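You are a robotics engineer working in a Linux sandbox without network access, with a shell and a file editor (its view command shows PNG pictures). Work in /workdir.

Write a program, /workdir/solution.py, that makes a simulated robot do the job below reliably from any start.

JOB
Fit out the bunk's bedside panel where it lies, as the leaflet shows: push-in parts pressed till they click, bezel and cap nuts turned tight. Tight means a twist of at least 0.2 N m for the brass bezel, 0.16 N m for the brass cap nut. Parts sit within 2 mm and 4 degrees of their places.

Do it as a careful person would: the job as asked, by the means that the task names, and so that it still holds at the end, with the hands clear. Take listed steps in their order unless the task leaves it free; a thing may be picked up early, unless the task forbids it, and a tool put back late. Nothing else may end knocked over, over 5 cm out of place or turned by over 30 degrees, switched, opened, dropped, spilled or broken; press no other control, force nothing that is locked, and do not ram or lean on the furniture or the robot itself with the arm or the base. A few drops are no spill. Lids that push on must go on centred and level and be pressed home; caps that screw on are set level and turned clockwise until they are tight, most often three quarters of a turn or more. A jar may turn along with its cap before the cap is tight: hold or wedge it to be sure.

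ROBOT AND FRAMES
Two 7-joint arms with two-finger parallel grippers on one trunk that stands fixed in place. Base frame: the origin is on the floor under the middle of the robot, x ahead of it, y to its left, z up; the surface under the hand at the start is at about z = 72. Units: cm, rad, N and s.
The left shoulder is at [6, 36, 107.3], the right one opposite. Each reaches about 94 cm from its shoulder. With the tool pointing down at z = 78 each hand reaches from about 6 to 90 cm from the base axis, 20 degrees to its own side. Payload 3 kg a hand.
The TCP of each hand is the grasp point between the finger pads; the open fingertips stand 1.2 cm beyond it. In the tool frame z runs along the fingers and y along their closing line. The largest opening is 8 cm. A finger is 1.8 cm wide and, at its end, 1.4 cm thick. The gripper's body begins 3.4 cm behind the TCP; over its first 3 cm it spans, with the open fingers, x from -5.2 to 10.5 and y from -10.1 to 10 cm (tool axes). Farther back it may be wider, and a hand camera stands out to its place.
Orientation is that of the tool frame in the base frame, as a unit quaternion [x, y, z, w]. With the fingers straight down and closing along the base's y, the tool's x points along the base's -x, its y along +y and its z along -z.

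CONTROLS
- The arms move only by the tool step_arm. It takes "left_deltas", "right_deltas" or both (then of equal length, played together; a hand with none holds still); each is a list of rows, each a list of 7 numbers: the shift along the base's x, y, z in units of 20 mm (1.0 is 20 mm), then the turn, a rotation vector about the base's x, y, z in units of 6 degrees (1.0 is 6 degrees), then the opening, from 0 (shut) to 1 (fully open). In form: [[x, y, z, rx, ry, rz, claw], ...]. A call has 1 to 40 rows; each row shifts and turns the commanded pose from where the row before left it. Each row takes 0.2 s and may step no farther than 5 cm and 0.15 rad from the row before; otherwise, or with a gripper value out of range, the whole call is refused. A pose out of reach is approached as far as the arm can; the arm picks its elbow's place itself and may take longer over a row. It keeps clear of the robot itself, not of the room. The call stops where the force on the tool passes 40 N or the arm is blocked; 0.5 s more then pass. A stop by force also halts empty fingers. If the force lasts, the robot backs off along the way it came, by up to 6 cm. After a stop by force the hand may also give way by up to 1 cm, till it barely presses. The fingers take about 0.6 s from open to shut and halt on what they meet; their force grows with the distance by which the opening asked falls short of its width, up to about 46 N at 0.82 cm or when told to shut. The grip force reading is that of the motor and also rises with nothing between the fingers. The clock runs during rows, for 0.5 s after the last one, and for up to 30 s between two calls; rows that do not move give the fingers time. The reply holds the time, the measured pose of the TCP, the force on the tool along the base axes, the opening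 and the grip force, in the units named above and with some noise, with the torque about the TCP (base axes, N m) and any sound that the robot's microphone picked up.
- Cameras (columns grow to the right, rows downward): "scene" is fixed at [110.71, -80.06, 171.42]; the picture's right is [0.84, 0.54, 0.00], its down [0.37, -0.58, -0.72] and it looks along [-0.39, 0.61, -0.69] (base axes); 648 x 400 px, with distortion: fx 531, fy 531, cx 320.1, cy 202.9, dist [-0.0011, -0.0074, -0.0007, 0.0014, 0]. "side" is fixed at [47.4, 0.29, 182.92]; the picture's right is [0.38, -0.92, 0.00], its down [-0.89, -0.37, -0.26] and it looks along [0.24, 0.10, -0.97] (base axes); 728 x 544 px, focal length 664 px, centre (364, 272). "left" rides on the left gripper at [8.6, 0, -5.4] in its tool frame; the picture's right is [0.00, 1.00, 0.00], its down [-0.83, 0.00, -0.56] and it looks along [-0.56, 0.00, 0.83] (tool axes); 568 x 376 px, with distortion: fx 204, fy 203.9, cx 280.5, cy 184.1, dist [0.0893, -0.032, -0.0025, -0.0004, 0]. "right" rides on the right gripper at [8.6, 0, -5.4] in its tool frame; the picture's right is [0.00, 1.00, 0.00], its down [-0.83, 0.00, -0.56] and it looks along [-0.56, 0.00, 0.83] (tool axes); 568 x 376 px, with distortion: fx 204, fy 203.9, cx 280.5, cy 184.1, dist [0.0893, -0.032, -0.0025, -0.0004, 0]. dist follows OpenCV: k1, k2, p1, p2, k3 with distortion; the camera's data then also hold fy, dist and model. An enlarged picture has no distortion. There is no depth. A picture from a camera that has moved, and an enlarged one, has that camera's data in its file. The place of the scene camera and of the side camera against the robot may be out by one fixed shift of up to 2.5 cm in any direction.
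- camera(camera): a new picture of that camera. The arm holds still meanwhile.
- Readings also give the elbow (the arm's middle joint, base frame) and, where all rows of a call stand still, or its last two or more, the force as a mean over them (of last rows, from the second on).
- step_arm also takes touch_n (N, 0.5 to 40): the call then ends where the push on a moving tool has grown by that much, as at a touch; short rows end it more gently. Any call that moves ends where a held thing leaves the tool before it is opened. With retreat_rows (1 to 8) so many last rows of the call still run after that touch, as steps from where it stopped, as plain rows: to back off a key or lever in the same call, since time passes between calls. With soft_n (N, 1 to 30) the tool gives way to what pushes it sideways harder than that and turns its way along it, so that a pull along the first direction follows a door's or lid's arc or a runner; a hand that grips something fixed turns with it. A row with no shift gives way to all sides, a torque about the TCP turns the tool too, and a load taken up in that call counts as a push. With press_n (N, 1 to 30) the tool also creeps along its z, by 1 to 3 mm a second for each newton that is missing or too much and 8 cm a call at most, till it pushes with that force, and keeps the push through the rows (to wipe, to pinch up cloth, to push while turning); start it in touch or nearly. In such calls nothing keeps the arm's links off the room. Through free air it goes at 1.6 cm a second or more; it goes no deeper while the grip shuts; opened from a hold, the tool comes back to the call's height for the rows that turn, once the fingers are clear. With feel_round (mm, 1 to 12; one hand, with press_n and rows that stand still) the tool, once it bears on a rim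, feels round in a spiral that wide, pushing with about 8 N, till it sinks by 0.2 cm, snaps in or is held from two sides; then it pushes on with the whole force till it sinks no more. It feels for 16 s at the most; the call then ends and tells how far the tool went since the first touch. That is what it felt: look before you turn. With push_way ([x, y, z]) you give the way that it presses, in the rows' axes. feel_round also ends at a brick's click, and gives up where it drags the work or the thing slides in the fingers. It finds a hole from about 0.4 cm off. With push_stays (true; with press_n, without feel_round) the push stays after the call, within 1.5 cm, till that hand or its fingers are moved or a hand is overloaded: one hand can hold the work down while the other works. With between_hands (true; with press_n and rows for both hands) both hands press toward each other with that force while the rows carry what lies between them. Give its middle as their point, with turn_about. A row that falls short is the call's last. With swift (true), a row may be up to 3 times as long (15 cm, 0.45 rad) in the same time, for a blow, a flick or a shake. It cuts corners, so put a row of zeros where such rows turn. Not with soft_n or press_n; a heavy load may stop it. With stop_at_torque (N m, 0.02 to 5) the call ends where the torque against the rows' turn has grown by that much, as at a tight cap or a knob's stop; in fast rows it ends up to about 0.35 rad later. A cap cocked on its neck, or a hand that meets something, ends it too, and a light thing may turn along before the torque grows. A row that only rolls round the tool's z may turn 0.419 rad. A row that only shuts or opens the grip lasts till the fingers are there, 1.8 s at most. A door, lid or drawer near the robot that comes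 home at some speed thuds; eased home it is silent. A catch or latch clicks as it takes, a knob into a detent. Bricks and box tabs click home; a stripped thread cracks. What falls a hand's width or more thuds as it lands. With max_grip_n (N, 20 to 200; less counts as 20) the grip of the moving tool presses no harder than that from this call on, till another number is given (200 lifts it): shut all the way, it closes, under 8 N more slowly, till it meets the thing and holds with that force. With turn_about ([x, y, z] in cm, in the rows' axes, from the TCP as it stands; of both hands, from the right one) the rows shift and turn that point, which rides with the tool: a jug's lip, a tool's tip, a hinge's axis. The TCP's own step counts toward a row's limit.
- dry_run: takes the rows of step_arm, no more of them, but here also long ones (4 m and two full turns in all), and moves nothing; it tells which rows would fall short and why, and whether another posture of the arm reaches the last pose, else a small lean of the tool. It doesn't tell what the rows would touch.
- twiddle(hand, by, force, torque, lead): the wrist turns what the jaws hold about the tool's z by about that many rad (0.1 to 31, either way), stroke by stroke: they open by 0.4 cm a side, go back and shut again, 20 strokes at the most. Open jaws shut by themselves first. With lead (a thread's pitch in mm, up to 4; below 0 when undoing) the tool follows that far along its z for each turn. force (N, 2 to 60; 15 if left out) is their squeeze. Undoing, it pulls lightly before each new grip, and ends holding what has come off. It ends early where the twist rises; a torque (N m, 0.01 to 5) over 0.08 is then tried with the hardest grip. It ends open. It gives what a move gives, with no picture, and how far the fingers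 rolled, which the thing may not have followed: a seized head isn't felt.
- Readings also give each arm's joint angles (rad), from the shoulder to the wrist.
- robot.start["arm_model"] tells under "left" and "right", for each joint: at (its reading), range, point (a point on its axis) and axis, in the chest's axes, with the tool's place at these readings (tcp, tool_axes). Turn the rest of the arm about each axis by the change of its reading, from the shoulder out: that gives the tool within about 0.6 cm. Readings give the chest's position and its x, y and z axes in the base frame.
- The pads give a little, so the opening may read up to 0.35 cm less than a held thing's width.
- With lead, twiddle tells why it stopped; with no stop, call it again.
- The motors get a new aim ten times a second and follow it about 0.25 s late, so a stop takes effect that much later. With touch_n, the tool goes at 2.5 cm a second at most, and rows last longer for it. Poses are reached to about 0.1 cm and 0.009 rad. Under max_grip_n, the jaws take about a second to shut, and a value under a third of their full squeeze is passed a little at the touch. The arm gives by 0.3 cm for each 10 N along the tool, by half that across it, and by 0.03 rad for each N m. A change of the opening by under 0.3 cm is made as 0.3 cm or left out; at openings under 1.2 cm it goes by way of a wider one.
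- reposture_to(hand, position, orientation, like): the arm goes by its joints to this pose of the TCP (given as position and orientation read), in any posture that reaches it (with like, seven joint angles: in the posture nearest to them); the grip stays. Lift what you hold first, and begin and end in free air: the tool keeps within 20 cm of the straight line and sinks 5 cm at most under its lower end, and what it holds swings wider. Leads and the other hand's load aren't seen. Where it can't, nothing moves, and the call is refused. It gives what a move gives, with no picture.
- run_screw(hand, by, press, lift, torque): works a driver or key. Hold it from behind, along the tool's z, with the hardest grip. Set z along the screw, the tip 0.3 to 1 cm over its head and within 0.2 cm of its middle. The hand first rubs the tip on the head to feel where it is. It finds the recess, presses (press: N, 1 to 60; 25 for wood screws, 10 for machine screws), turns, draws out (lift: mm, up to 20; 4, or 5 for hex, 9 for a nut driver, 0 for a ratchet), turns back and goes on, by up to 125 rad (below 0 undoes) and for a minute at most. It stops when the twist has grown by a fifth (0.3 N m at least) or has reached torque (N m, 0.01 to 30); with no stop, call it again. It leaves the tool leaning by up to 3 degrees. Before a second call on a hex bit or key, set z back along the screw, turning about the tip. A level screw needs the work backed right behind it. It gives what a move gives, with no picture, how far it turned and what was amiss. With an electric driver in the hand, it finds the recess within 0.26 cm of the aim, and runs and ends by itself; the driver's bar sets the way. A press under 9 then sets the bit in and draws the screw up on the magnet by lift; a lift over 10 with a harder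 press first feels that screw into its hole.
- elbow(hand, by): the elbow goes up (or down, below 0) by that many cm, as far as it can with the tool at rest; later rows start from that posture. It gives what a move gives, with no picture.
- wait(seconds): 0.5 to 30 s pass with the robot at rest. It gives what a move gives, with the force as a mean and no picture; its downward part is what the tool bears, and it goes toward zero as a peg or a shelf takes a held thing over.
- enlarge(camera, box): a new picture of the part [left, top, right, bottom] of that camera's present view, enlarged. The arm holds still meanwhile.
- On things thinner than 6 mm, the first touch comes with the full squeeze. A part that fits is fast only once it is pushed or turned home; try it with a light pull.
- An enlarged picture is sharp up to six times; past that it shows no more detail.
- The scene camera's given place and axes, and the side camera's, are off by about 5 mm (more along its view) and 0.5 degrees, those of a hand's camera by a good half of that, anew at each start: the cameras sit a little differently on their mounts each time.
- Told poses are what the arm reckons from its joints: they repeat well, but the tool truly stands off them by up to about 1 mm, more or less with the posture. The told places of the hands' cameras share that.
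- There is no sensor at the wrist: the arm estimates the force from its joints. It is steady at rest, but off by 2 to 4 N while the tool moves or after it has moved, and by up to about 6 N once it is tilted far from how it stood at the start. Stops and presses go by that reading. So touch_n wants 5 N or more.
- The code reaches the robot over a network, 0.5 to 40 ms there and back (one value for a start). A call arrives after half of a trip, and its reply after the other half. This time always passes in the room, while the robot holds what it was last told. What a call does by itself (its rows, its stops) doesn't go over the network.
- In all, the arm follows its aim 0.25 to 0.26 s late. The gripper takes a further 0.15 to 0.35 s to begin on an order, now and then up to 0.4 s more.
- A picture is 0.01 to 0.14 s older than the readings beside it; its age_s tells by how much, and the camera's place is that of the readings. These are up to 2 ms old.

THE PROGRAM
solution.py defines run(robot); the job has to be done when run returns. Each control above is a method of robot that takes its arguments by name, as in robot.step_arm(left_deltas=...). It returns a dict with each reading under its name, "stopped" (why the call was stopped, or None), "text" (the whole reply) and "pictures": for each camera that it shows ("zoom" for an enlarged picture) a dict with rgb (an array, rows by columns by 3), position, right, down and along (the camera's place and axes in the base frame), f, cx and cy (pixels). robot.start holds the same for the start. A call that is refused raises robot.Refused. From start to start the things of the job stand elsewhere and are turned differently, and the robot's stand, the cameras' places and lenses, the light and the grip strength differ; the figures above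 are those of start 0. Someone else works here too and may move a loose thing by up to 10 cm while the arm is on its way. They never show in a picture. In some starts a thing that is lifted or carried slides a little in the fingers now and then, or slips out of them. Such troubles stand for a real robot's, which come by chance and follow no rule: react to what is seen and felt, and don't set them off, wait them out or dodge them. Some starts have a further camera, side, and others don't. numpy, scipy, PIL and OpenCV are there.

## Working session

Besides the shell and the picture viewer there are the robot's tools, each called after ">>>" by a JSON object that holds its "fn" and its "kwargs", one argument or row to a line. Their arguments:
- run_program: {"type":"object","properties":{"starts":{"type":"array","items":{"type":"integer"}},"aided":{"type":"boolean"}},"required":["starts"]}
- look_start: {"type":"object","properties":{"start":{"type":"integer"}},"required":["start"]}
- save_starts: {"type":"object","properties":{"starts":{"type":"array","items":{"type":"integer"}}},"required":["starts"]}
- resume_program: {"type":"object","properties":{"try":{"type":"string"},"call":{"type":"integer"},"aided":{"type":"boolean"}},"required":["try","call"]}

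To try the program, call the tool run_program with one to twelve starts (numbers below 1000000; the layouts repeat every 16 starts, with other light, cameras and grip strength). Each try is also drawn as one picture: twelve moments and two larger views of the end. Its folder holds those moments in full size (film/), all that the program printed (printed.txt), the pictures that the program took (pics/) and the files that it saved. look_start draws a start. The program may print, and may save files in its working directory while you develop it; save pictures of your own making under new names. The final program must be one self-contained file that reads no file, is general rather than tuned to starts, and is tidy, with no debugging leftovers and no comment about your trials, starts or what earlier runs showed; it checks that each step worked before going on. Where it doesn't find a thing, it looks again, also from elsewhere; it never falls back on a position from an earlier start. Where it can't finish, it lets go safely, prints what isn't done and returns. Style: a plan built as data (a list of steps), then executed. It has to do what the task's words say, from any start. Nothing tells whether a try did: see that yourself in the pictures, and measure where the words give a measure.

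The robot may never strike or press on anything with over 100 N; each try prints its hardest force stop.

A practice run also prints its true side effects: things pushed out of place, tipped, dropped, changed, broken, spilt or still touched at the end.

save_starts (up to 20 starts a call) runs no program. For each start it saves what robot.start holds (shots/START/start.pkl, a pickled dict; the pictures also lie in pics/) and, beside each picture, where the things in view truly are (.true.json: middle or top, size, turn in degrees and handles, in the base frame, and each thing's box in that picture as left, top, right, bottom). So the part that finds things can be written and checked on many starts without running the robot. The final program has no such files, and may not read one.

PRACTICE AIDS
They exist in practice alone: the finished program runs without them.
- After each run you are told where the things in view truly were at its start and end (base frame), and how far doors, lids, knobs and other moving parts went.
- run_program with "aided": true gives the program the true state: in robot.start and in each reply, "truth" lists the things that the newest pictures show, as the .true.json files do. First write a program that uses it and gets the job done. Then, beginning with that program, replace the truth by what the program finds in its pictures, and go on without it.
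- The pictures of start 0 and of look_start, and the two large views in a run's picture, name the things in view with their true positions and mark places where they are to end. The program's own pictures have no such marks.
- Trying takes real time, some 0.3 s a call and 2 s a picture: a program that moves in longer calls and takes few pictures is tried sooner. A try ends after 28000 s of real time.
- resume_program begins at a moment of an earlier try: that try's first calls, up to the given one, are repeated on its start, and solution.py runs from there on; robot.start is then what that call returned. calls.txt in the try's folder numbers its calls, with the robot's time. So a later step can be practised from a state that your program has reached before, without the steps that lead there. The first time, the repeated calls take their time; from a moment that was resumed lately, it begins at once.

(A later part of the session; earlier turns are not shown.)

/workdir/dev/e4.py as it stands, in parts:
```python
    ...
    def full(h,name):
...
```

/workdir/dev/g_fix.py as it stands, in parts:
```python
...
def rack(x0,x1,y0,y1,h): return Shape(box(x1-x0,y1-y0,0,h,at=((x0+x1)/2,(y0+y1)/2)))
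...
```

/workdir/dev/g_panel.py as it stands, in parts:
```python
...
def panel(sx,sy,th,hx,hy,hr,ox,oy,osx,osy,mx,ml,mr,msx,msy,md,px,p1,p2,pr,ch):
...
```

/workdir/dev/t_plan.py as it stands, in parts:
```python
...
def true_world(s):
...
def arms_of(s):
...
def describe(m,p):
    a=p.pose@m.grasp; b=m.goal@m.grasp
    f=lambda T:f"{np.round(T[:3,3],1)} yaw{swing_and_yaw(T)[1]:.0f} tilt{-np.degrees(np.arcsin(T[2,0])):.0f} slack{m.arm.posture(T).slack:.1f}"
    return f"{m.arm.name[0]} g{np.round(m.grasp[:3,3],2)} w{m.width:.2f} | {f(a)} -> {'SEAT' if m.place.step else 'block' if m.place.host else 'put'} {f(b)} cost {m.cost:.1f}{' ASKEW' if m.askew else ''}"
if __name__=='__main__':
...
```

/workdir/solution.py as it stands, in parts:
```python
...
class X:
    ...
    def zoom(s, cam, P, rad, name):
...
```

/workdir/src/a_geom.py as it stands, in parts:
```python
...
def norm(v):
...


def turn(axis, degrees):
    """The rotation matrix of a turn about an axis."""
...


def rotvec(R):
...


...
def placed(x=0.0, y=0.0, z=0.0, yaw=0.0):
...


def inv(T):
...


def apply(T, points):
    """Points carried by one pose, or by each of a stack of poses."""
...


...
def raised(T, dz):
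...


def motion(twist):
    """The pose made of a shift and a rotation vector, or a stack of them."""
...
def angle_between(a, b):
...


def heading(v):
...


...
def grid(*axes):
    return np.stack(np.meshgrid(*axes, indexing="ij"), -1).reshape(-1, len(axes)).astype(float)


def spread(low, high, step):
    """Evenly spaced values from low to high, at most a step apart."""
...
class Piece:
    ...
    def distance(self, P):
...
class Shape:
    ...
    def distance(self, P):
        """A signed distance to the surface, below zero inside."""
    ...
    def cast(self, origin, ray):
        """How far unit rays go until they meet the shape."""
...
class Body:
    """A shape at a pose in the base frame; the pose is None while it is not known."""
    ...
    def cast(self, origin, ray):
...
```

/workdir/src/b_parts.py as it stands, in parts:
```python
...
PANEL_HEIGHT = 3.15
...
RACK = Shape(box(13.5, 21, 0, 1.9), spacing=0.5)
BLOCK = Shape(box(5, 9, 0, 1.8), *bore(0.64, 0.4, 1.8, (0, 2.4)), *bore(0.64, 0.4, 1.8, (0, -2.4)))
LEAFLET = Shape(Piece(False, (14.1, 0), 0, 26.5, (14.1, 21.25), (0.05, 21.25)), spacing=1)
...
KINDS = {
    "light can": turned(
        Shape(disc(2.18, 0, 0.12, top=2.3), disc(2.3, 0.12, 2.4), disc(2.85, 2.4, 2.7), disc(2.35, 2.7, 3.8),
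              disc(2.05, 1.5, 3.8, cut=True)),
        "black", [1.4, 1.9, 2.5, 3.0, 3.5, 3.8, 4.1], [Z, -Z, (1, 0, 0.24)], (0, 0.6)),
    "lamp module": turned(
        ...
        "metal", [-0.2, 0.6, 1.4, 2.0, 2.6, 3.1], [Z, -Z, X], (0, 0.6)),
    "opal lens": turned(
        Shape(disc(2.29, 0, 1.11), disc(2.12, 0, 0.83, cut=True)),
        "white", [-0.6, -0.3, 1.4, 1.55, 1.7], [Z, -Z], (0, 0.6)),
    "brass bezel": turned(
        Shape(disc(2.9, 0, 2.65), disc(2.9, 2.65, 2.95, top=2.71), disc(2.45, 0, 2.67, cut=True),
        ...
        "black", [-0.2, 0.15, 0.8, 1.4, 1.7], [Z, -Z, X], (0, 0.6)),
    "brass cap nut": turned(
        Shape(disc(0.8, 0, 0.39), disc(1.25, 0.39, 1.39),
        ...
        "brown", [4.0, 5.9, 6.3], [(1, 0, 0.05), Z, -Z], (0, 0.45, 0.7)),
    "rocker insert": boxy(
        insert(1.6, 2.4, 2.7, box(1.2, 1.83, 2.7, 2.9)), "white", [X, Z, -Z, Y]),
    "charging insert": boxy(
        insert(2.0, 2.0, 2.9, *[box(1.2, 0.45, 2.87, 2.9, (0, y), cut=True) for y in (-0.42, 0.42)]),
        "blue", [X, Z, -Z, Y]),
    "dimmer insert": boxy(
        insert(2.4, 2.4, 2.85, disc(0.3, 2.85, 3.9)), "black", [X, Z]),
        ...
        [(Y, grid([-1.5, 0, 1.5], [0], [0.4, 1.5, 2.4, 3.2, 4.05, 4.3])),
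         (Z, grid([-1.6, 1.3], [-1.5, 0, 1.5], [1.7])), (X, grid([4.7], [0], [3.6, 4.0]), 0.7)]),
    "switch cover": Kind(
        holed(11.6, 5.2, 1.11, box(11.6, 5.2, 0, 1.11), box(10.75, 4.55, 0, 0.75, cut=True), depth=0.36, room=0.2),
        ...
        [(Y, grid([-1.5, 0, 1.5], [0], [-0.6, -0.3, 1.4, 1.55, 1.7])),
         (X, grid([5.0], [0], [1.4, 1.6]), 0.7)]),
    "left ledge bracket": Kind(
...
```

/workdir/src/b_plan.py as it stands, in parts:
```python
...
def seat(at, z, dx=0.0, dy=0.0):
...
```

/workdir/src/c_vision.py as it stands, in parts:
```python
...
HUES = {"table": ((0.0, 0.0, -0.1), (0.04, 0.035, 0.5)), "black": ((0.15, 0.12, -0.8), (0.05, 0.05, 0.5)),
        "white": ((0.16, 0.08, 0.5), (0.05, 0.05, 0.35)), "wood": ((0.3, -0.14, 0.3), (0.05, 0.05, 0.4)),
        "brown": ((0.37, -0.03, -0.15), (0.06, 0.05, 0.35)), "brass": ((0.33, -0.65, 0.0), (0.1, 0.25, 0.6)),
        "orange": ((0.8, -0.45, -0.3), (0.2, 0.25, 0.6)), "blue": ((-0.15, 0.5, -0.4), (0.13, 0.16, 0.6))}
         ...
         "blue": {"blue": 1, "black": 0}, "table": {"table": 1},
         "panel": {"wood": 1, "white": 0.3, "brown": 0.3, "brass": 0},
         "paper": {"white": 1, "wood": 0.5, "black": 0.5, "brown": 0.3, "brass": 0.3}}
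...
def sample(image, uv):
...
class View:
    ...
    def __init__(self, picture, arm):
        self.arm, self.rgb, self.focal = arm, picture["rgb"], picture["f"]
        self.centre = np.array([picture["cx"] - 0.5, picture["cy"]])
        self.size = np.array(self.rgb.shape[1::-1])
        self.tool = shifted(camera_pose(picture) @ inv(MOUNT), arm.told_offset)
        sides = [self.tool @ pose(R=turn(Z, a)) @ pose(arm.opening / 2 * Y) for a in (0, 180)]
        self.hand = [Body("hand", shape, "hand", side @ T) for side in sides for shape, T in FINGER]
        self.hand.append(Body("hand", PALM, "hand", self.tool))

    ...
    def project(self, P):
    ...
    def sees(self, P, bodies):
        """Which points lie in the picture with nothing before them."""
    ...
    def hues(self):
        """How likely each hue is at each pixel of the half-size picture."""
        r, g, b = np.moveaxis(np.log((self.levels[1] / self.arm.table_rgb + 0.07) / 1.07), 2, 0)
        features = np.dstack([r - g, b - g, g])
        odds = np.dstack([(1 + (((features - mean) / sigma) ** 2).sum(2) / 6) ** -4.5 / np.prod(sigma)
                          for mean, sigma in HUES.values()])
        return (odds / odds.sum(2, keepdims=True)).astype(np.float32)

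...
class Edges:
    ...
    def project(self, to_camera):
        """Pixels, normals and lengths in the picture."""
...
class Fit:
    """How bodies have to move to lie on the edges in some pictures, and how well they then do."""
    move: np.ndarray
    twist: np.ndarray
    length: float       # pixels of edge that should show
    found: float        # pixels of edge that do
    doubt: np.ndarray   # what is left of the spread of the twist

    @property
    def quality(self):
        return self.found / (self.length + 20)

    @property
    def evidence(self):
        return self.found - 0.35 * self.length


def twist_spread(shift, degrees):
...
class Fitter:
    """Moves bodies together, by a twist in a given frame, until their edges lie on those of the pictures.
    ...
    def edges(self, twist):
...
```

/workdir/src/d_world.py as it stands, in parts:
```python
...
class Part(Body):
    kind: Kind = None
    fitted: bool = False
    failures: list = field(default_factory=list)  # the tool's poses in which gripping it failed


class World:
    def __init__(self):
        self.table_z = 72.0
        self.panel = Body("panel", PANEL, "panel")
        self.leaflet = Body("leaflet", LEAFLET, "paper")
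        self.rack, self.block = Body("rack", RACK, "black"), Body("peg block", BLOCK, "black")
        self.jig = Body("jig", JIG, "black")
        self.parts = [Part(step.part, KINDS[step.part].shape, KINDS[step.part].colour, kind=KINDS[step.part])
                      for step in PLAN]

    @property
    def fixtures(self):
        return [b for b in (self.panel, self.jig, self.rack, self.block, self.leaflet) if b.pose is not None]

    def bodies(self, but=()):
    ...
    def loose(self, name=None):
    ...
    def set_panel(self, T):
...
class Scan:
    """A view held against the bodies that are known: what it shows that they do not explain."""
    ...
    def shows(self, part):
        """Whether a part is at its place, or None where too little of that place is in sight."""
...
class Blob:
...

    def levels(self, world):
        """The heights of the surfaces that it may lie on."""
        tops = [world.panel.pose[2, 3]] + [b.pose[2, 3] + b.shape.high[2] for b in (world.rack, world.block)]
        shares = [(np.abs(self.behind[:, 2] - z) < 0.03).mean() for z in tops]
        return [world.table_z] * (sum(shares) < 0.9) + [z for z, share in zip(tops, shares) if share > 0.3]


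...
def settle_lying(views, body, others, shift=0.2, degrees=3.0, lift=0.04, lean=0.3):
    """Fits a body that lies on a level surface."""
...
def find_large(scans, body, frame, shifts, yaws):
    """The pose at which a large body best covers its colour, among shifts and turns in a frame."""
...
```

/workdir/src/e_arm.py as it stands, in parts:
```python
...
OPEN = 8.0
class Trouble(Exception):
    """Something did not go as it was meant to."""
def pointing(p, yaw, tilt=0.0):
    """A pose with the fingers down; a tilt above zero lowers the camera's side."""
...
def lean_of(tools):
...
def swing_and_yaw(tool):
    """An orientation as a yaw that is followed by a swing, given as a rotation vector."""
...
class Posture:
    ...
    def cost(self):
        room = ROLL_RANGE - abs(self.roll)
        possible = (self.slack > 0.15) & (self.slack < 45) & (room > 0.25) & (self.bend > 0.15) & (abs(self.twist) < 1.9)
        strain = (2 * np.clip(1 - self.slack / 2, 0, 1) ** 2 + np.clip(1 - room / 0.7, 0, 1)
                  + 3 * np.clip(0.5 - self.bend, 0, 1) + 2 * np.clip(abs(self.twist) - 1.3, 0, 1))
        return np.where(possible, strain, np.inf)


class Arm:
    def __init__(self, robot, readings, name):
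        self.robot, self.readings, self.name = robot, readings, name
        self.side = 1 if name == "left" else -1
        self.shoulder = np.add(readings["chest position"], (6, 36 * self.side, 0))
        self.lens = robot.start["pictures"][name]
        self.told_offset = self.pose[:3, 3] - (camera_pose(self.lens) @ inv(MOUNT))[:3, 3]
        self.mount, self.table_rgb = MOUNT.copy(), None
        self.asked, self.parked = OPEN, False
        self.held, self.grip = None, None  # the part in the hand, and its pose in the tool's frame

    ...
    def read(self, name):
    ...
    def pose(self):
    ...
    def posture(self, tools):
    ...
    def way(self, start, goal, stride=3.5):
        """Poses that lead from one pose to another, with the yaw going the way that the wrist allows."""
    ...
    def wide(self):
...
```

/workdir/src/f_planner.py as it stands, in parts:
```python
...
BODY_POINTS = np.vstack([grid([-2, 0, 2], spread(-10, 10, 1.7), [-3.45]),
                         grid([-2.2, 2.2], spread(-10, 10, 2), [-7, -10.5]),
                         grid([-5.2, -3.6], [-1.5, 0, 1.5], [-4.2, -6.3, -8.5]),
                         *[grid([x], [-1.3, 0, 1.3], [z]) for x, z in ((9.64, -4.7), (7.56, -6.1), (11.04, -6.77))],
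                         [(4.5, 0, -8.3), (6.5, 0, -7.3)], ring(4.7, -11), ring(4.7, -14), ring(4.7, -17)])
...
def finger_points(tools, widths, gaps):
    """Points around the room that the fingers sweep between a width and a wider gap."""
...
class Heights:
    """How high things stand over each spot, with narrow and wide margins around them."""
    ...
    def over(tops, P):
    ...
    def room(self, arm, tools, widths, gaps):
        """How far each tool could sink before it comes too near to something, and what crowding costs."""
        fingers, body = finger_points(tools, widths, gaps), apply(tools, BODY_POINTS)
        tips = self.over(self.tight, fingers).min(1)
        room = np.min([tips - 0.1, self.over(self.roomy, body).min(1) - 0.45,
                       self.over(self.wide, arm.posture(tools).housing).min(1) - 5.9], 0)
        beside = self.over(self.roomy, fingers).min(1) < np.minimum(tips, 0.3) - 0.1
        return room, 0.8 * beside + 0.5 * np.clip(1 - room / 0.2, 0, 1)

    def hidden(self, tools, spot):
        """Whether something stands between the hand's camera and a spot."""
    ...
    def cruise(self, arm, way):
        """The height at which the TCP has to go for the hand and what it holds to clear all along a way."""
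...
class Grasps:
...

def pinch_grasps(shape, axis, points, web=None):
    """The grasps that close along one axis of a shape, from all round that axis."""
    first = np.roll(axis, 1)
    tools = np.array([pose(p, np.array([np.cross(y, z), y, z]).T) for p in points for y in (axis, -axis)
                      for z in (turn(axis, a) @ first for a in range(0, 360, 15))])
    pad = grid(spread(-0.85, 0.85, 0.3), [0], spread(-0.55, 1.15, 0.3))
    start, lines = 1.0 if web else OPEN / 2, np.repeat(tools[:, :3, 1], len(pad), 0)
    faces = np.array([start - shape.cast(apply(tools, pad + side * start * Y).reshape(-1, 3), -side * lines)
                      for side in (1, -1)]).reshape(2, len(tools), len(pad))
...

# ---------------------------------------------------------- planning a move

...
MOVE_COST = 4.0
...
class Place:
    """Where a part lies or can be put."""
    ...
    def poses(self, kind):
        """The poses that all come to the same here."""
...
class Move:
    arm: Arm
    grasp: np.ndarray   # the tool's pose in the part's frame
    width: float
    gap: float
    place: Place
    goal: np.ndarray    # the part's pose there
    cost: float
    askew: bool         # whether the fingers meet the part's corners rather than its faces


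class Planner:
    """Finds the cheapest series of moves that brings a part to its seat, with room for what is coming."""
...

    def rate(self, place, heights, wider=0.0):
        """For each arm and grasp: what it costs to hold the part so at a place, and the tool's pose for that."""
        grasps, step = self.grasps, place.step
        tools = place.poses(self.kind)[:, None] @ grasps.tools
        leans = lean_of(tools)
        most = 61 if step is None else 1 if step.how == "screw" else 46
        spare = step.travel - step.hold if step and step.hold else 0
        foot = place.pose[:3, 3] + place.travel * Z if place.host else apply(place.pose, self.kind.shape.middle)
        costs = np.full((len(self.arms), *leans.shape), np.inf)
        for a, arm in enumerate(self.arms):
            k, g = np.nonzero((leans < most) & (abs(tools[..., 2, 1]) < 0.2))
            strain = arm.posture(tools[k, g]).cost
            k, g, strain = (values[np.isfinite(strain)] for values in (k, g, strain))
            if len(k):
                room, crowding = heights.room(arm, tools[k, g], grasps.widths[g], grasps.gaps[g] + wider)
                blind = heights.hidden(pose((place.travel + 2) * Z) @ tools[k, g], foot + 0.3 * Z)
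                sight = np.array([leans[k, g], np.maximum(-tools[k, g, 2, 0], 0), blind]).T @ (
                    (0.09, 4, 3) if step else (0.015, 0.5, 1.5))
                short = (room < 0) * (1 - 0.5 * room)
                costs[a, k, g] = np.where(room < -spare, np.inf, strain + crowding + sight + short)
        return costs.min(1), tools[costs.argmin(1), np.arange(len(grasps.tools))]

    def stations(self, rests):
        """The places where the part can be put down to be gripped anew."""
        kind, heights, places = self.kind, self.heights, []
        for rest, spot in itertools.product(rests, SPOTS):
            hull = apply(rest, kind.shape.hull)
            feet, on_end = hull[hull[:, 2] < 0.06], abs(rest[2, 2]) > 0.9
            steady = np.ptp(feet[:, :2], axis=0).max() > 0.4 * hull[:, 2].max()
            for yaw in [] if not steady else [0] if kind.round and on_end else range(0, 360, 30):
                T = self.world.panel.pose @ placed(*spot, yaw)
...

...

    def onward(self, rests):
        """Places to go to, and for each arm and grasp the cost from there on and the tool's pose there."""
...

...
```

```bash
cd /workdir && python - <<'E'
p='src/f_planner.py'; s=open(p).read()
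s=s.replace('''        room = np.min([tips - 0.1, self.over(self.roomy, body).min(1) - 0.45,
                       self.over(self.wide, arm.posture(tools).housing).min(1) - 5.9], 0)
        beside = self.over(self.roomy, fingers).min(1) < np.minimum(tips, 0.3) - 0.1
        return room, 0.8 * beside + 0.5 * np.clip(1 - room / 0.2, 0, 1)
''','''        hand = np.minimum(self.over(self.roomy, body).min(1),
                          self.over(self.wide, arm.posture(tools).housing).min(1) - 5.6)
        beside = self.over(self.roomy, fingers).min(1) < np.minimum(tips, 0.3) - 0.1
        crowding = 0.8 * beside + 0.5 * np.clip((0.3 - tips) / 0.2, 0, 1) + 2 * np.clip((0.8 - hand) / 0.55, 0, 1)
        return np.minimum(tips - 0.1, hand - 0.25), crowding
''')
i=s.index('def pinch_grasps'); j=s.index('# ---------------------------------------------------------- planning a move')
s=s[:i]+'''class Contact:
    """How the pads of many tools meet a shape when they close on it from a gap."""

    def __init__(self, shape, tools, gap=OPEN, spacing=0.3):
        pad = grid(spread(-0.85, 0.85, spacing), [0], spread(-0.55, 1.15, spacing))
        lines = np.repeat(tools[:, :3, 1], len(pad), 0)
        depths = [shape.cast(apply(tools, pad + side * gap / 2 * Y).reshape(-1, 3), -side * lines) for side in (1, -1)]
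        faces = gap / 2 - np.minimum(depths, 99).reshape(2, len(tools), len(pad))
        outer = faces.max(2)
        touches = faces > outer[..., None] - 0.06
        spots = (touches[..., None] * pad).sum(2) / touches.sum(2)[..., None]
        radii = touches * norm(pad - spots[:, :, None])
        self.tools, self.widths = tools.copy(), outer.sum(0)
        self.tools[:, :3, 3] += tools[:, :3, 1] * (outer[0] - outer[1])[:, None] / 2
        self.spot, self.skew = spots.mean(0), norm(spots[0] - spots[1])
        self.span, self.moment = radii.max(2).min(0), radii.mean(2).min(0)
        self.hull = apply(np.linalg.inv(self.tools), shape.hull)

    @property
    def sound(self):
        """Whether the pads have a hold and no other part of the hand is in the way."""
        hull = self.hull
        by_finger = hull * [1, 0, 1] + (np.abs(hull) - self.widths[:, None, None] / 2) * Y
        clear = (PALM.distance(hull).min(1) > 0.25) & (norm(hull - MOUNT[:3, 3]).min(1) > 3.0)
        for link, T in FINGER[1:]:
            clear &= link.distance(apply(inv(T), by_finger)).min(1) > 0
        return clear & (self.widths > 0.4) & (self.widths < OPEN - 0.7) & (self.span > 0.22)

    @property
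    def costs(self):
        return 0.5 / (0.25 + self.span) + 0.05 / (0.03 + self.moment) + abs(self.spot[:, 0])


def pinch_grasps(shape, axis, points, web=None):
    """The grasps that close along one axis of a shape, from all round that axis."""
    tools = np.array([pose(p, np.array([np.cross(y, z), y, z]).T) for p in points for y in (axis, -axis)
                      for z in (turn(axis, a) @ np.roll(axis, 1) for a in range(0, 360, 15))])
    contact = Contact(shape, tools, 2.0 if web else OPEN)
    tools, widths, sound = contact.tools, contact.widths, contact.sound & (contact.skew < 0.1)
    gaps = np.minimum(widths + web if web else np.full(len(tools), np.ptp(shape.hull @ axis) + 1.0), OPEN)
    if web:
        sound &= shape.distance(finger_points(tools, gaps, gaps)).min(1) > 0
    lever = norm(np.cross(shape.middle - apply(tools, contact.spot[:, None])[:, 0], tools[:, :3, 1]))
    out_of_sight = np.maximum(contact.hull[..., 0].max(1) - 8.5, 0)
    costs = contact.costs + 0.15 * lever + 0.6 * out_of_sight + 3.0 * bool(web)
    return [values[sound] for values in (tools, widths, gaps, costs)]


@cache
def grasps_of(kind):
    pinches = [pinch_grasps(kind.shape, *pinch) for pinch in kind.pinches]
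    return Grasps(*(np.concatenate(values) for values in zip(*pinches)))


def rough_grasps(part, arms, heights):
    """Grasps for a part at the end of the reach or in a corner: on whatever edges and faces the pads can meet."""
    arm = min(arms, key=lambda arm: norm(arm.shoulder - part.middle))
    points, tools = apply(part.pose, part.shape.hull), []
    far = norm(arm.shoulder - part.middle) > 85
    bearings = heading(part.middle - arm.shoulder) + (spread(-60, 60, 6) if far else spread(-180, 174, 6))
    for bearing, lean, side in itertools.product(bearings, spread(0, 45, 4) if far else (0, 15, 30), (1, -1)):
        own = points @ turn(Z, bearing)
        (near, right, low), (beyond, left, top) = own.min(0), own.max(0)
        if left - right < OPEN - 0.5:
            spots = grid(spread(near, beyond, max(0.35, (beyond - near) / 14)), [(left + right) / 2],
                         spread(low + 1.4, top + 1.1, 0.3)) @ turn(Z, bearing).T
            tools += [pointing(p, bearing + 90 - 90 * side, side * lean) for p in spots]
    tools = np.reshape(tools, (-1, 4, 4))
    tools = tools[np.isfinite(arm.posture(tools).cost)]
    tools = tools[::len(tools) // 12000 + 1]
    extents = np.ptp(tools[:, :3, 1] @ points.T, axis=1)
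    tools = tools[heights.room(arm, tools, extents, extents + 1)[0] > 0]
    contact = Contact(part.shape, inv(part.pose) @ tools[::len(tools) // 2500 + 1], spacing=0.15)
    extents = np.ptp(contact.hull[..., 1], axis=1)
    short, skew = 1 - contact.widths / extents, contact.skew / extents
    sound = contact.sound & (short < 0.06) & (skew < 0.4)
    costs = contact.costs + 30 * short + 3 * skew + 0.3 * abs(contact.hull[..., 0].mean(1))
    best = np.argsort(np.where(sound, costs, np.inf))[:min(sound.sum(), 500)]
    return Grasps(contact.tools[best], contact.widths[best], np.minimum(extents[best] + 1, OPEN), costs[best])


'''+s[j:]
s=s.replace("    askew: bool         # whether the fingers meet the part's corners rather than its faces\n","    rough: bool         # whether the part may turn as the fingers close\n")
i=s.index('    def rate(self'); j=s.index('    def stations(self')
s=s[:i]+'''    def rate(self, place, grasps, heights):
        """For each arm and grasp: what it costs to hold the part so at a place, and the tool's pose for that."""
        step, tools = place.step, place.poses(self.kind)[:, None] @ grasps.tools
        leans = lean_of(tools)
        most = 61 if step is None else 1 if step.how == "screw" else 46
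        spare = step.travel - step.hold if step and step.hold else 0
        foot = place.pose[:3, 3] + place.travel * Z if place.host else apply(place.pose, self.kind.shape.middle)
        costs = np.full((len(self.arms), *leans.shape), np.inf)
        for a, arm in enumerate(self.arms):
            k, g = np.nonzero((leans < most) & (abs(tools[..., 2, 1]) < 0.2))
            strain = arm.posture(tools[k, g]).cost
            k, g, strain = (values[np.isfinite(strain)] for values in (k, g, strain))
            if len(k):
                room, crowding = heights.room(arm, tools[k, g], grasps.widths[g], grasps.gaps[g])
                blind = heights.hidden(pose((place.travel + 2) * Z) @ tools[k, g], foot + 0.3 * Z)
                sight = np.array([leans[k, g], np.maximum(-tools[k, g, 2, 0], 0), blind]).T @ (
                    (0.09, 4, 3) if step else (0.015, 0.5, 1.5))
                short = (room < 0) * (1 - 0.5 * room)
                costs[a, k, g] = np.where(room < -spare, np.inf, strain + crowding + sight + short)
        return costs.min(1), tools[costs.argmin(1), np.arange(len(grasps.tools))]

'''+s[j:]
i=s.index('    def onward(self')
s=s[:i]+'''    def routes(self, rests):
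        """Places to go to, each with the least cost of the moves that are still needed from there."""
        places = [self.seat, *self.stations(rests)]
        holds = np.array([self.rate(place, self.grasps, self.heights)[0] for place in places])
        costs, onward = [place.cost for place in places], np.r_[0, np.full(len(places) - 1, np.inf)]
        for _ in range(4):
            ends = (holds + (onward + costs)[:, None, None]).min(0) + self.grasps.costs + MOVE_COST
            onward[1:] = (holds[1:] + ends).min((1, 2))
        return sorted(((cost, place) for cost, place in zip(onward + costs, places) if np.isfinite(cost)),
                      key=lambda route: route[0])

    def can_grip(self):
        return np.isfinite(self.rate(Place(self.part.pose), self.grasps, self.heights)[0]).any()

    def best_move(self, routes, grasps, heights):
        part, best = self.part, None
        picks, pick_tools = self.rate(Place(part.pose), grasps, heights)
        for tool in part.failures:
            picks += 3.0 * (np.abs(pick_tools - tool).max((2, 3)) < 0.3)
        picks += grasps.costs + MOVE_COST
        for onward, place in routes:
            if onward + picks.min() >= (best.cost if best else np.inf):
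                break
            holds, tools = self.rate(place, grasps, self.heights)
            a, g = np.unravel_index((picks + holds).argmin(), picks.shape)
            cost, grasp = picks[a, g] + holds[a, g] + onward, inv(part.pose) @ pick_tools[a, g]
            if cost < (best.cost if best else np.inf):
                best = Move(self.arms[a], grasp, grasps.widths[g], grasps.gaps[g], place, tools[a, g] @ inv(grasp),
                            cost, grasps is not self.grasps)
        return best

    def plan(self, aside=False):
        """The move to make next, or None if the part cannot be brought to its seat."""
        kind, up = self.kind, self.part.pose[2, :3]
        heights = Heights(self.world, [self.part]) if aside else self.heights
        direct = None if aside else self.best_move([(0, self.seat)], self.grasps, heights)
        if direct and direct.cost < 9.5:
            return direct

        def as_it_lies(T):
            return T[2, :3] @ up > 0.9 or kind.round and abs(T[2, 2] - up[2]) < 0.2

        for rests in ([rest for rest in kind.rests if rest[2, 2] > 0.99 or as_it_lies(rest)], kind.rests):
            routes = [(cost, place) for cost, place in self.routes(rests) if not (aside and place.step)]
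            move = self.best_move(routes, self.grasps, heights)
            if routes and (move is None or move.arm.posture(self.part.pose @ move.grasp).slack < 0.5):
                rough = rough_grasps(self.part, self.arms, heights)
                level = [(cost, place) for cost, place in routes if not place.host and as_it_lies(place.pose)]
                moves = [move, self.best_move(level, rough, heights) if len(rough.tools) else None]
                move = min(filter(None, moves), key=lambda move: move.cost, default=None)
            if move:
                return move
        return None
'''
open(p,'w').write(s)
p='src/e_arm.py'; s=open(p).read()
s=s.replace("(self.slack > 0.15)","(self.slack > 0.08)").replace("strain = (2 * np.clip(1 - self.slack / 2, 0, 1) ** 2 +","strain = (0.6 / np.maximum(self.slack + 0.1, 0.1) +")
open(p,'w').write(s)
p='src/a_geom.py'; s=open(p).read()
s=s.replace(".reshape(-1, len(axes))",".reshape(-1, len(axes))")
open(p,'w').write(s)
p='dev/t_plan.py'; s=open(p).read()
s=s.replace("' ASKEW' if m.askew","' ROUGH' if m.rough").replace('''slack{m.arm.posture(T).slack:.1f}"''','''slack{m.arm.posture(T).slack:.2f}"''')
open(p,'w').write(s)
E
cd dev; cat > t_far.py <<'E'
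from t_plan import *
for s,name in ((0,'rocker insert'),(1,'brass bezel'),(2,'dimmer insert'),(3,'rocker insert'),(5,'light can'),(6,'rocker insert'),(6,'dimmer insert'),(7,'opal lens'),(8,'brass bezel'),(8,'brass cap nut'),(9,'opal lens'),(9,'charging insert'),(14,'opal lens'),(15,'switch cover')):
    w=true_world(s); arms=arms_of(s); w.leaflet.pose=None
    n=[p.name for p in w.parts].index(name)
    for p,st in list(zip(w.parts,PLAN))[:n]: p.pose=w.panel.pose@st.seat; p.fitted=True
    t=time.time();p=w.parts[n]; m=Planner(w,arms,p,PLAN[n]).plan(); print(s,name,describe(m,p) if m else None,round(time.time()-t,1))
    if m:
        H=Heights(w,[p]); T=(p.pose@m.grasp)[None]; c=Contact(p.shape,m.grasp[None],spacing=.15)
        print('      body',H.over(H.roomy,apply(T,BODY_POINTS)).min().round(2),'tips',H.over(H.tight,finger_points(T,m.width,m.gap)).min().round(2),'wrist',H.over(H.wide,m.arm.posture(T).housing).min().round(1),'bend',m.arm.posture(T).bend,'spot',c.spot,c.span,c.skew)
E
python t_far.py
```

```text
0 rocker insert r g[1.64 0.02 2.6 ] w2.43 | [87.6 -9.2 74.4] yaw-174 tilt-26 slack0.64 -> put [ 63.6 -10.5  77.6] yaw-62 tilt-26 slack14.74 cost 21.4 ROUGH 4.4
      body 0.76 tips 0.97 wrist 13.1 bend [0.542] spot [[-0.172  0.     1.06 ]] [0.564] [0.081]
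1 brass bezel l g[-0.4   0.11  2.87] w5.80 | [92.8 45.4 74.9] yaw-168 tilt-34 slack0.51 -> put [65.7 54.8 74.9] yaw134 tilt-34 slack17.29 cost 12.7 ROUGH 3.1
      body 1.65 tips 1.37 wrist 6.4 bend [0.385] spot [[-0.102  0.     0.77 ]] [0.839] [0.]
2 dimmer insert r g[1.7  0.12 1.32] w3.55 | [87.2 -5.8 74.9] yaw-166 tilt-30 slack0.72 -> put [ 57.9 -21.9  74.9] yaw128 tilt-30 slack24.20 cost 21.3 ROUGH 4.4
      body 0.79 tips 1.41 wrist 12.6 bend [0.445] spot [[-0.315  0.     0.859]] [0.264] [0.707]
3 rocker insert r g[0.9 0.  3.3] w2.40 | [ 90.9 -45.6  73.7] yaw171 tilt-30 slack1.56 -> put [ 70.5 -25.4  78.4] yaw90 tilt60 slack11.55 cost 16.6 4.8
      body 1.29 tips 0.21 wrist 14.9 bend [0.358] spot [[0.533 0.    0.906]] [0.461] [0.]
5 light can l g[-0.42  0.42  3.5 ] w5.70 | [91.5 17.9 75.5] yaw168 tilt-30 slack0.13 -> SEAT [76.5  1.7 76.2] yaw-150 tilt-30 slack5.14 cost 14.0 3.1
      body 0.96 tips 2.01 wrist 8.1 bend [0.523] spot [[-0.106  0.     1.02 ]] [0.411] [0.]
6 rocker insert r g[ 0.9  -0.45  1.45] w2.90 | [ 89.1 -55.8  73.7] yaw159 tilt-30 slack1.50 -> put [ 63.4 -29.5  76.9] yaw-0 tilt-30 slack10.91 cost 19.0 5.9
      body 2.74 tips 0.21 wrist 13.3 bend [0.372] spot [[-0.131  0.     0.734]] [1.041] [0.106]
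6 dimmer insert r g[2.   0.   1.29] w2.42 | [ 86.9 -25.   75.2] yaw61 tilt19 slack1.26 -> put [ 63.  -28.8  78.4] yaw89 tilt19 slack21.94 cost 18.3 ROUGH 4.8
      body 1.02 tips 1.02 wrist 17.5 bend [0.842] spot [[0.243 0.    0.988]] [1.105] [0.]
7 opal lens l g[-0.42 -0.42  1.7 ] w4.58 | [89.9 35.6 73.7] yaw-4 tilt15 slack0.12 -> SEAT [76.5 16.7 78. ] yaw30 tilt15 slack10.04 cost 13.8 1.5
      body 1.84 tips 0.31 wrist 10.4 bend [0.823] spot [[-0.334  0.     0.968]] [0.547] [0.]
8 brass bezel l g[-0.41 -0.03  2.58] w5.80 | [93.  41.  74.6] yaw-165 tilt-34 slack0.48 -> put [70.2  9.3 77.7] yaw-146 tilt-34 slack13.04 cost 12.5 ROUGH 3.3
      body 1.36 tips 1.08 wrist 6.5 bend [0.409] spot [[-0.007  0.     0.663]] [0.973] [0.]
8 brass cap nut r g[ 0.52 -0.3   1.7 ] w2.50 | [ 68.5 -22.2  73.7] yaw26 tilt-0 slack15.30 -> SEAT [66.8 16.1 82.9] yaw45 tilt-0 slack0.58 cost 6.6 0.1
      body 2.0 tips 0.5 wrist 19.3 bend [0.534] spot [[-0.567  0.     0.725]] [0.511] [0.]
9 opal lens l g[ 0.98 -0.1   1.94] w4.58 | [90.7 24.6 73.9] yaw-2 tilt22 slack0.27 -> put [71.1  0.3 77.1] yaw-126 tilt23 slack4.14 cost 18.8 ROUGH 1.3
      body 0.69 tips 0.49 wrist 8.8 bend [0.643] spot [[-0.312  0.     1.122]] [0.257] [0.]
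9 charging insert r g[ 0.97 -0.   -0.  ] w2.00 | [ 91.7 -37.   74. ] yaw-144 tilt-45 slack0.80 -> put [ 58. -45.  74.] yaw90 tilt-45 slack22.34 cost 18.8 ROUGH 6.2
      body 1.26 tips 0.48 wrist 9.6 bend [0.529] spot [[0.044 0.    0.802]] [0.959] [0.]
14 opal lens l g[0.  0.  1.7] w4.58 | [92.6 30.5 73.7] yaw175 tilt-30 slack0.26 -> SEAT [77.  7. 78.] yaw-150 tilt-30 slack7.38 cost 13.9 1.4
      body 1.06 tips 0.21 wrist 6.3 bend [0.474] spot [[-0.486  0.     0.813]] [0.559] [0.]
15 switch cover None 0.5
```

```bash
cd /workdir && python - <<'E'
p='src/b_parts.py'; s=open(p).read()
s=s.replace("(X, grid([5.0], [0], [1.4, 1.6]), 0.7)]","(X, grid([5.0], [-0.35, 0, 0.35], [1.4, 1.7]), 0.7)]")
s=s.replace("(X, grid([4.7], [0], [3.6, 4.0]), 0.7)]","(X, grid([4.7], [-0.35, 0, 0.35], [3.9, 4.2]), 0.7)]")
s=s.replace('''BLOCK = Shape''','''RACK_SLOTS = {"left ledge bracket": placed(-2.35, 5, 1.9, -90), "right ledge bracket": placed(-2.35, -5, 1.9, -90),
              "ledge board": placed(5.15, 0, 0.4, -90)}
BLOCK = Shape''')
open(p,'w').write(s)
p='src/c_vision.py'; s=open(p).read()
s=s.replace('''         "panel": {''','''         "rack": {"black": 1, "wood": 0.3, "brown": 0.3, "white": 0, "brass": 0},
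         "panel": {''')
open(p,'w').write(s)
p='src/d_world.py'; s=open(p).read()
s=s.replace('Body("rack", RACK, "black")','Body("rack", RACK, "rack")')
s=s.replace('''    failures: list''','''    views: list = field(default_factory=list)     # the close pictures of it since it last moved
    failures: list''')
open(p,'w').write(s)
p='src/f_planner.py'; s=open(p).read()
s=s.replace("(0.09, 4, 3) if step","(0.17, 4, 3) if step")
open(p,'w').write(s)
E
cat > src/g_bench.py <<'E'


# ------------------------------------------------- going about and looking

# Where a hand looks from: x, y towards its own side, z, its yaw towards its own side, and its tilt.
OVERVIEW = [(70, 45, 100, 0, -15), (70, 20, 100, 0, -15)]
LOOKOUTS = OVERVIEW + [(68, -2, 98, 0, -15), (74, 35, 93, -90, -15), (74, 8, 93, -90, -15), (60, 60, 96, 0, -15),
                       (58, 30, 92, 0, -15), (58, 2, 92, 0, -15), (72, 20, 95, 90, -20)]


class Bench:
    """The two arms and what they know of the things before them."""

    def __init__(self, robot):
        readings = dict(robot.start)
        self.arms = [Arm(robot, readings, name) for name in ("left", "right")]
        self.world = World()

    def travel(self, arm, goal, opening=None):
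        """Goes up, over and down to a pose, once the other arm is out of the way."""
        for other in self.arms:
            if other is not arm and not other.parked:
                self.park(other)
        self.cross(arm, goal, opening)

    def cross(self, arm, goal, opening=None):
        start = arm.pose
        level = Heights(self.world, [arm.held]).cruise(arm, arm.way(start, goal, 1.5))
        up, over = (raised(T, max(level - T[2, 3], 0)) for T in (start, goal))
        for stop, gap in ((up, None), (over, opening), (goal, opening)):
            if norm(stop[:3, 3] - arm.pose[:3, 3]) > 0.15 or stop is over:
                self.reach(arm, stop, gap)

    @staticmethod
    def reach(arm, goal, opening=None):
        """Moves straight to a pose in free air and makes sure that it got there."""
        for _ in range(2):
            reply = arm.go(goal, opening, stride=3.0 if arm.held else 4.0)
            off = inv(goal) @ arm.pose
            if reply["stopped"]:
                raise Trouble(f"the {arm.name} arm was stopped: {reply['stopped']}")
            if norm(off[:3, 3]) < 0.5 and norm(rotvec(off[:3, :3])) < 0.05:
                return
        raise Trouble(f"the {arm.name} arm fell short of a pose")

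    def park(self, arm):
        self.cross(arm, pointing((45, 52 * arm.side, 100), -30 * arm.side), None if arm.held else OPEN)
        arm.parked = True

    def look_from(self, arm, lookout):
        x, y, z, yaw, tilt = lookout
        self.travel(arm, pointing((x, y * arm.side, z), yaw * arm.side, tilt), OPEN)
        return arm.wide()

    def survey(self):
        """Finds the panel, gauges the cameras on it, and finds everything else."""
        world, views = self.world, []
        for arm in self.arms:
            views += [self.look_from(arm, lookout) for lookout in OVERVIEW]
            table = grid(spread(55, 90, 1), arm.side * spread(10, 60, 1), [world.table_z])
            seen = views[-2].project(table[views[-2].sees(table, [])])
            arm.table_rgb = np.median(sample(views[-2].levels[0], seen[None])[0], 0)
        inner = views[1::2]
        world.set_panel(self.find_fixture(inner, world.panel, PANEL_HEIGHT, (64, 80), (-28, 28), 30))
        gauged = {arm: self.gauge_camera(arm, [view for view in views if view.arm is arm]) for arm in self.arms[::-1]}
        twist = sum(twist for twist, _ in gauged.values()) / 2
        world.set_panel(world.panel.pose @ motion(twist))
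        views = [view for _, own in gauged.values() for view in own]
        y = world.panel.pose[1, 3]
        for body, xs, ys, most in ((world.leaflet, (86, 106), (y - 14, y + 14), 27),
                                   (world.rack, (64, 90), (y + 24, y + 44), 15),
                                   (world.block, (64, 90), (y - 44, y - 22), 15)):
            body.pose = self.find_fixture(views, body, 0, xs, ys, most)
        for name, slot in RACK_SLOTS.items():
            world.loose(name)[0].pose = world.rack.pose @ slot
        for arm in self.arms:
            for lookout in OVERVIEW[::-1]:
                self.take_stock(self.look_from(arm, lookout), steepest=50)

    def find_fixture(self, views, body, z, xs, ys, most_yaw):
        """Searches a region of the table for a large thing, by its colour and then by its edges."""
        world, spot = self.world, np.array([np.mean(xs), np.mean(ys), self.world.table_z])
        views = sorted(views, key=lambda view: norm(view.project(spot) - view.centre))[:4]
        shifts = grid(spread(*xs, 0.8), spread(*ys, 0.8)) - spot[:2]
        scans = [Scan(view, world) for view in views]
        found = body.at(find_large(scans, body.at(placed(z=z)), pose(spot), shifts, spread(-most_yaw, most_yaw, 3))[1])
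        return settle_lying(views, found, world.bodies(), 0.5, 2.0, 0.02, 0.02).move @ found.pose

    def gauge_camera(self, arm, views):
        """Fits a camera's mount to views of the panel from all round; gives the panel's correction and the views."""
        panel = self.world.panel
        spot = panel.pose[:3, 3] - 2 * X - arm.shoulder
        spot = arm.shoulder + spot * min(1, 72 / norm(spot[:2]))
        for yaw, tilt, height in ((70, 15, 17), (0, -15, 21), (-60, 10, 15), (-125, -10, 19)):
            yaw = heading(spot - arm.shoulder) + arm.side * yaw
            self.travel(arm, pointing((*spot[:2], panel.pose[2, 3] + height), yaw, tilt), OPEN)
            views = [*views, arm.wide()]
        seen = panel.at(panel.pose)
        for _ in range(2):
            sigma = np.r_[twist_spread(0.5, (0.02, 0.02, 1)), twist_spread(0.25, 0.3)]
            fit = Fitter(views, [seen], [], seen.pose, sigma).best()
            seen.pose, arm.mount = fit.move @ seen.pose, arm.mount @ motion(fit.twist[6:])
        if fit.quality < 0.5:
            raise Trouble("the panel was not found")
        change = inv(panel.pose) @ seen.pose
        return np.r_[change[:3, 3], rotvec(change[:3, :3])], views

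    def take_stock(self, view, steepest=70):
        """Forgets the parts that a wide view shows to be gone, and looks closely at what it cannot explain."""
        world, arm = self.world, view.arm
        scan = Scan(view, world)
        for part in world.loose():
            if part.pose is not None and part is not arm.held and scan.shows(part) is False:
                part.pose, part.views, part.failures = None, [], []
        tried = []
        while missing := [part for part in world.loose() if part.pose is None]:
            blobs = [blob for blob in Scan(view, world).blobs({part.colour for part in missing})
                     if angle_between(blob.middle - view.eye, -Z) < steepest
                     and all(hue != blob.hue or norm(blob.middle - spot) > 1.5 for hue, spot in tried)]
            if not blobs:
                break
            tried.append((blobs[0].hue, blobs[0].middle))
            close = Scan(arm.zoom(blobs[0].behind, 1.5), world)
            blob = min((blob for blob in close.blobs({part.colour for part in missing}) if blob.hue == blobs[0].hue),
                       key=lambda blob: norm(blob.middle - blobs[0].middle) - np.sqrt(blob.area), default=None)
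            match = blob and identify(close, blob, {part.name for part in world.loose()})
            for part in [part for part in missing if match and match.good and part.name == match.name][:1]:
                part.pose, part.views = match.pose, [close.view]

    def find(self, name):
        """A loose part of that name; the table is searched if none is known."""
        for arm, lookout in [(None, None), *((arm, at) for at in LOOKOUTS for arm in self.arms)]:
            if arm:
                self.take_stock(self.look_from(arm, lookout))
            known = [part for part in self.world.loose(name) if part.pose is not None]
            if known:
                return known
        raise Trouble(f"the {name} is nowhere to be seen")
E
python - <<'E'
p='/workdir/src/d_world.py'; s=open(p).read()
s=s.replace('''    def levels(self, world):''','''    @property
    def middle(self):
        return self.behind.mean(0)

    def levels(self, world):''')
open(p,'w').write(s)
E
cat > dev/hooks.py <<'E'


# ===== DEV HOOKS =====
import pickle as _pickle, time as _time, os as _os, traceback as _tb
from PIL import Image as _Image
np.set_printoptions(precision=2, suppress=True, linewidth=200)
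DEV = dict(n=0, calls=0, bench=None, tag='', verbose=True)
def _f(T): return f"{T[:3,3]} y{swing_and_yaw(T)[1]:.1f} t{-np.degrees(np.arcsin(np.clip(T[2,0],-1,1))):.1f} r{np.degrees(np.arcsin(np.clip(T[2,1],-1,1))):.1f}"
_call = Arm.call
def _logged(self, control, **k):
    r = _call(self, control, **k); DEV['calls'] += 1
    opts = {a: b for a, b in k.items() if not a.endswith('deltas')}
    rows = len(k.get(self.name + '_deltas', []))
    extra = [l for l in r['text'].split('\n') if not l.split(':')[0].strip().startswith(('left_', 'right_', 'chest', 'clock'))]
    print(f"   #{DEV['calls']} {r['clock']:.0f}s {self.name[0]} {control[:4]}{rows} {opts or ''} -> {_f(self.pose)} w{self.opening:.2f} F{self.read('contact_force')} M{self.read('wrist_torque')}", '|'.join(extra)[:420])
    return r
Arm.call = _logged
_picture = Arm.picture
def _saved(self, box):
    v = _picture(self, box); DEV['n'] += 1; DEV['calls'] += 1; v.number = DEV['n']
    name = f"v{DEV['n']:03d}"
    _Image.fromarray(v.rgb).save(name + '.png')
    w = DEV['bench'].world
    _pickle.dump(dict(arm=self.name, focal=v.focal, centre=v.centre, tool=v.tool, opening=self.opening, mount=self.mount, table_rgb=self.table_rgb,
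                      held=w.parts.index(self.held) if self.held else None, grip=self.grip, table_z=w.table_z, tag=DEV['tag'],
                      fixtures={k: getattr(w, k).pose for k in ('panel', 'jig', 'rack', 'block', 'leaflet')},
                      parts=[(p.pose, p.fitted) for p in w.parts], truth=self.readings.get('truth')), open(name + '.pkl', 'wb'))
    print(f"   #{DEV['calls']} {name} {self.name[0]} zoom{v.focal/204:.1f} {DEV['tag']}")
    return v
Arm.picture = _saved
_best = Fitter.best
def _best_logged(self):
    f = _best(self)
    if DEV['verbose']: print(f"      fit {[b.name for b in self.bodies][:2]} views{[getattr(v,'number',0) for v in self.views]} shift{f.twist[:3]} turn{np.degrees(f.twist[3:6])} q{f.quality:.2f} len{f.length:.0f}", f.twist[6:9] if len(f.twist) > 6 else '')
    return f
Fitter.best = _best_logged
_identify = identify
def identify(scan, blob, names):
    DEV['verbose'] = False; t = _time.process_time()
    m = _identify(scan, blob, names); DEV['verbose'] = True
    print(f"      identify {list(HUES)[blob.hue]} {blob.area:.0f} at{blob.middle}:", m and f"{m.name} {apply(m.pose, KINDS[m.name].shape.middle)} up{m.pose[2,:3]} x{heading(m.pose[:3,0]):.0f} z{heading(m.pose[:3,2]):.0f} score{m.score:.1f} cover{m.cover:.2f} q{m.quality:.2f} sight{m.in_sight:.2f} good={m.good}", f"{_time.process_time()-t:.1f}s")
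    return m
_init = Bench.__init__
def _init_logged(self, robot):
    _init(self, robot); DEV['bench'] = self
Bench.__init__ = _init_logged
def dump_state(bench, name):
    w = bench.world
    _pickle.dump(dict(calls=DEV['calls'], n=DEV['n'], table_z=w.table_z, fixtures={k: getattr(w, k).pose for k in ('panel', 'jig', 'rack', 'block', 'leaflet')},
        parts=[(p.pose, p.fitted) for p in w.parts], readings={k: v for k, v in bench.arms[0].readings.items() if k != 'pictures'},
        arms=[{k: getattr(a, k) for k in ('lens', 'told_offset', 'mount', 'table_rgb', 'asked', 'parked', 'shoulder', 'name', 'side')} for a in bench.arms]), open(name + '.state', 'wb'))
    print('STATE', name, 'after call', DEV['calls'])
def load_state(cls, robot, path):
    d = _pickle.load(open(path, 'rb')); b = cls.__new__(cls); b.world = w = World(); b.arms = []; w.table_z = d['table_z']
    DEV.update(calls=d['calls'], n=d['n'], bench=b)
    for k, T in d['fixtures'].items(): getattr(w, k).pose = T
    for p, (T, f) in zip(w.parts, d['parts']): p.pose, p.fitted = T, f
    for a in d['arms']:
        arm = Arm.__new__(Arm); arm.__dict__.update(a, robot=robot, readings=d['readings'], held=None, grip=None); b.arms.append(arm)
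    return b
def list_parts(w):
    for k in ('panel', 'rack', 'block', 'leaflet'): T = getattr(w, k).pose; print('  ', k, T[:3, 3], round(float(heading(T[:3, 0])), 1))
    for p in w.parts: print('  ', p.name, None if p.pose is None else f"{p.middle} up{p.pose[2,:3]} x{heading(p.pose[:3,0]):.0f} z{heading(p.pose[:3,2]):.0f}")
E
cat > dev/r_survey.py <<'E'
def run(robot):
    b = Bench(robot); t=_time.process_time()
    b.survey(); list_parts(b.world); dump_state(b, 'survey'); print('cpu',_time.process_time()-t)
E
cat > dev/build.sh <<'E'
#!/bin/bash
# dev build: sources + hooks + a runner
cd /workdir; if [ "$1" == final ]; then cat src/*.py > solution.py; else cat src/*.py dev/hooks.py "$@" > solution.py; fi; python -m py_compile solution.py && rm -rf __pycache__; wc -l solution.py
E
chmod +x dev/build.sh; dev/build.sh dev/r_survey.py
```

```text
1601 solution.py
```

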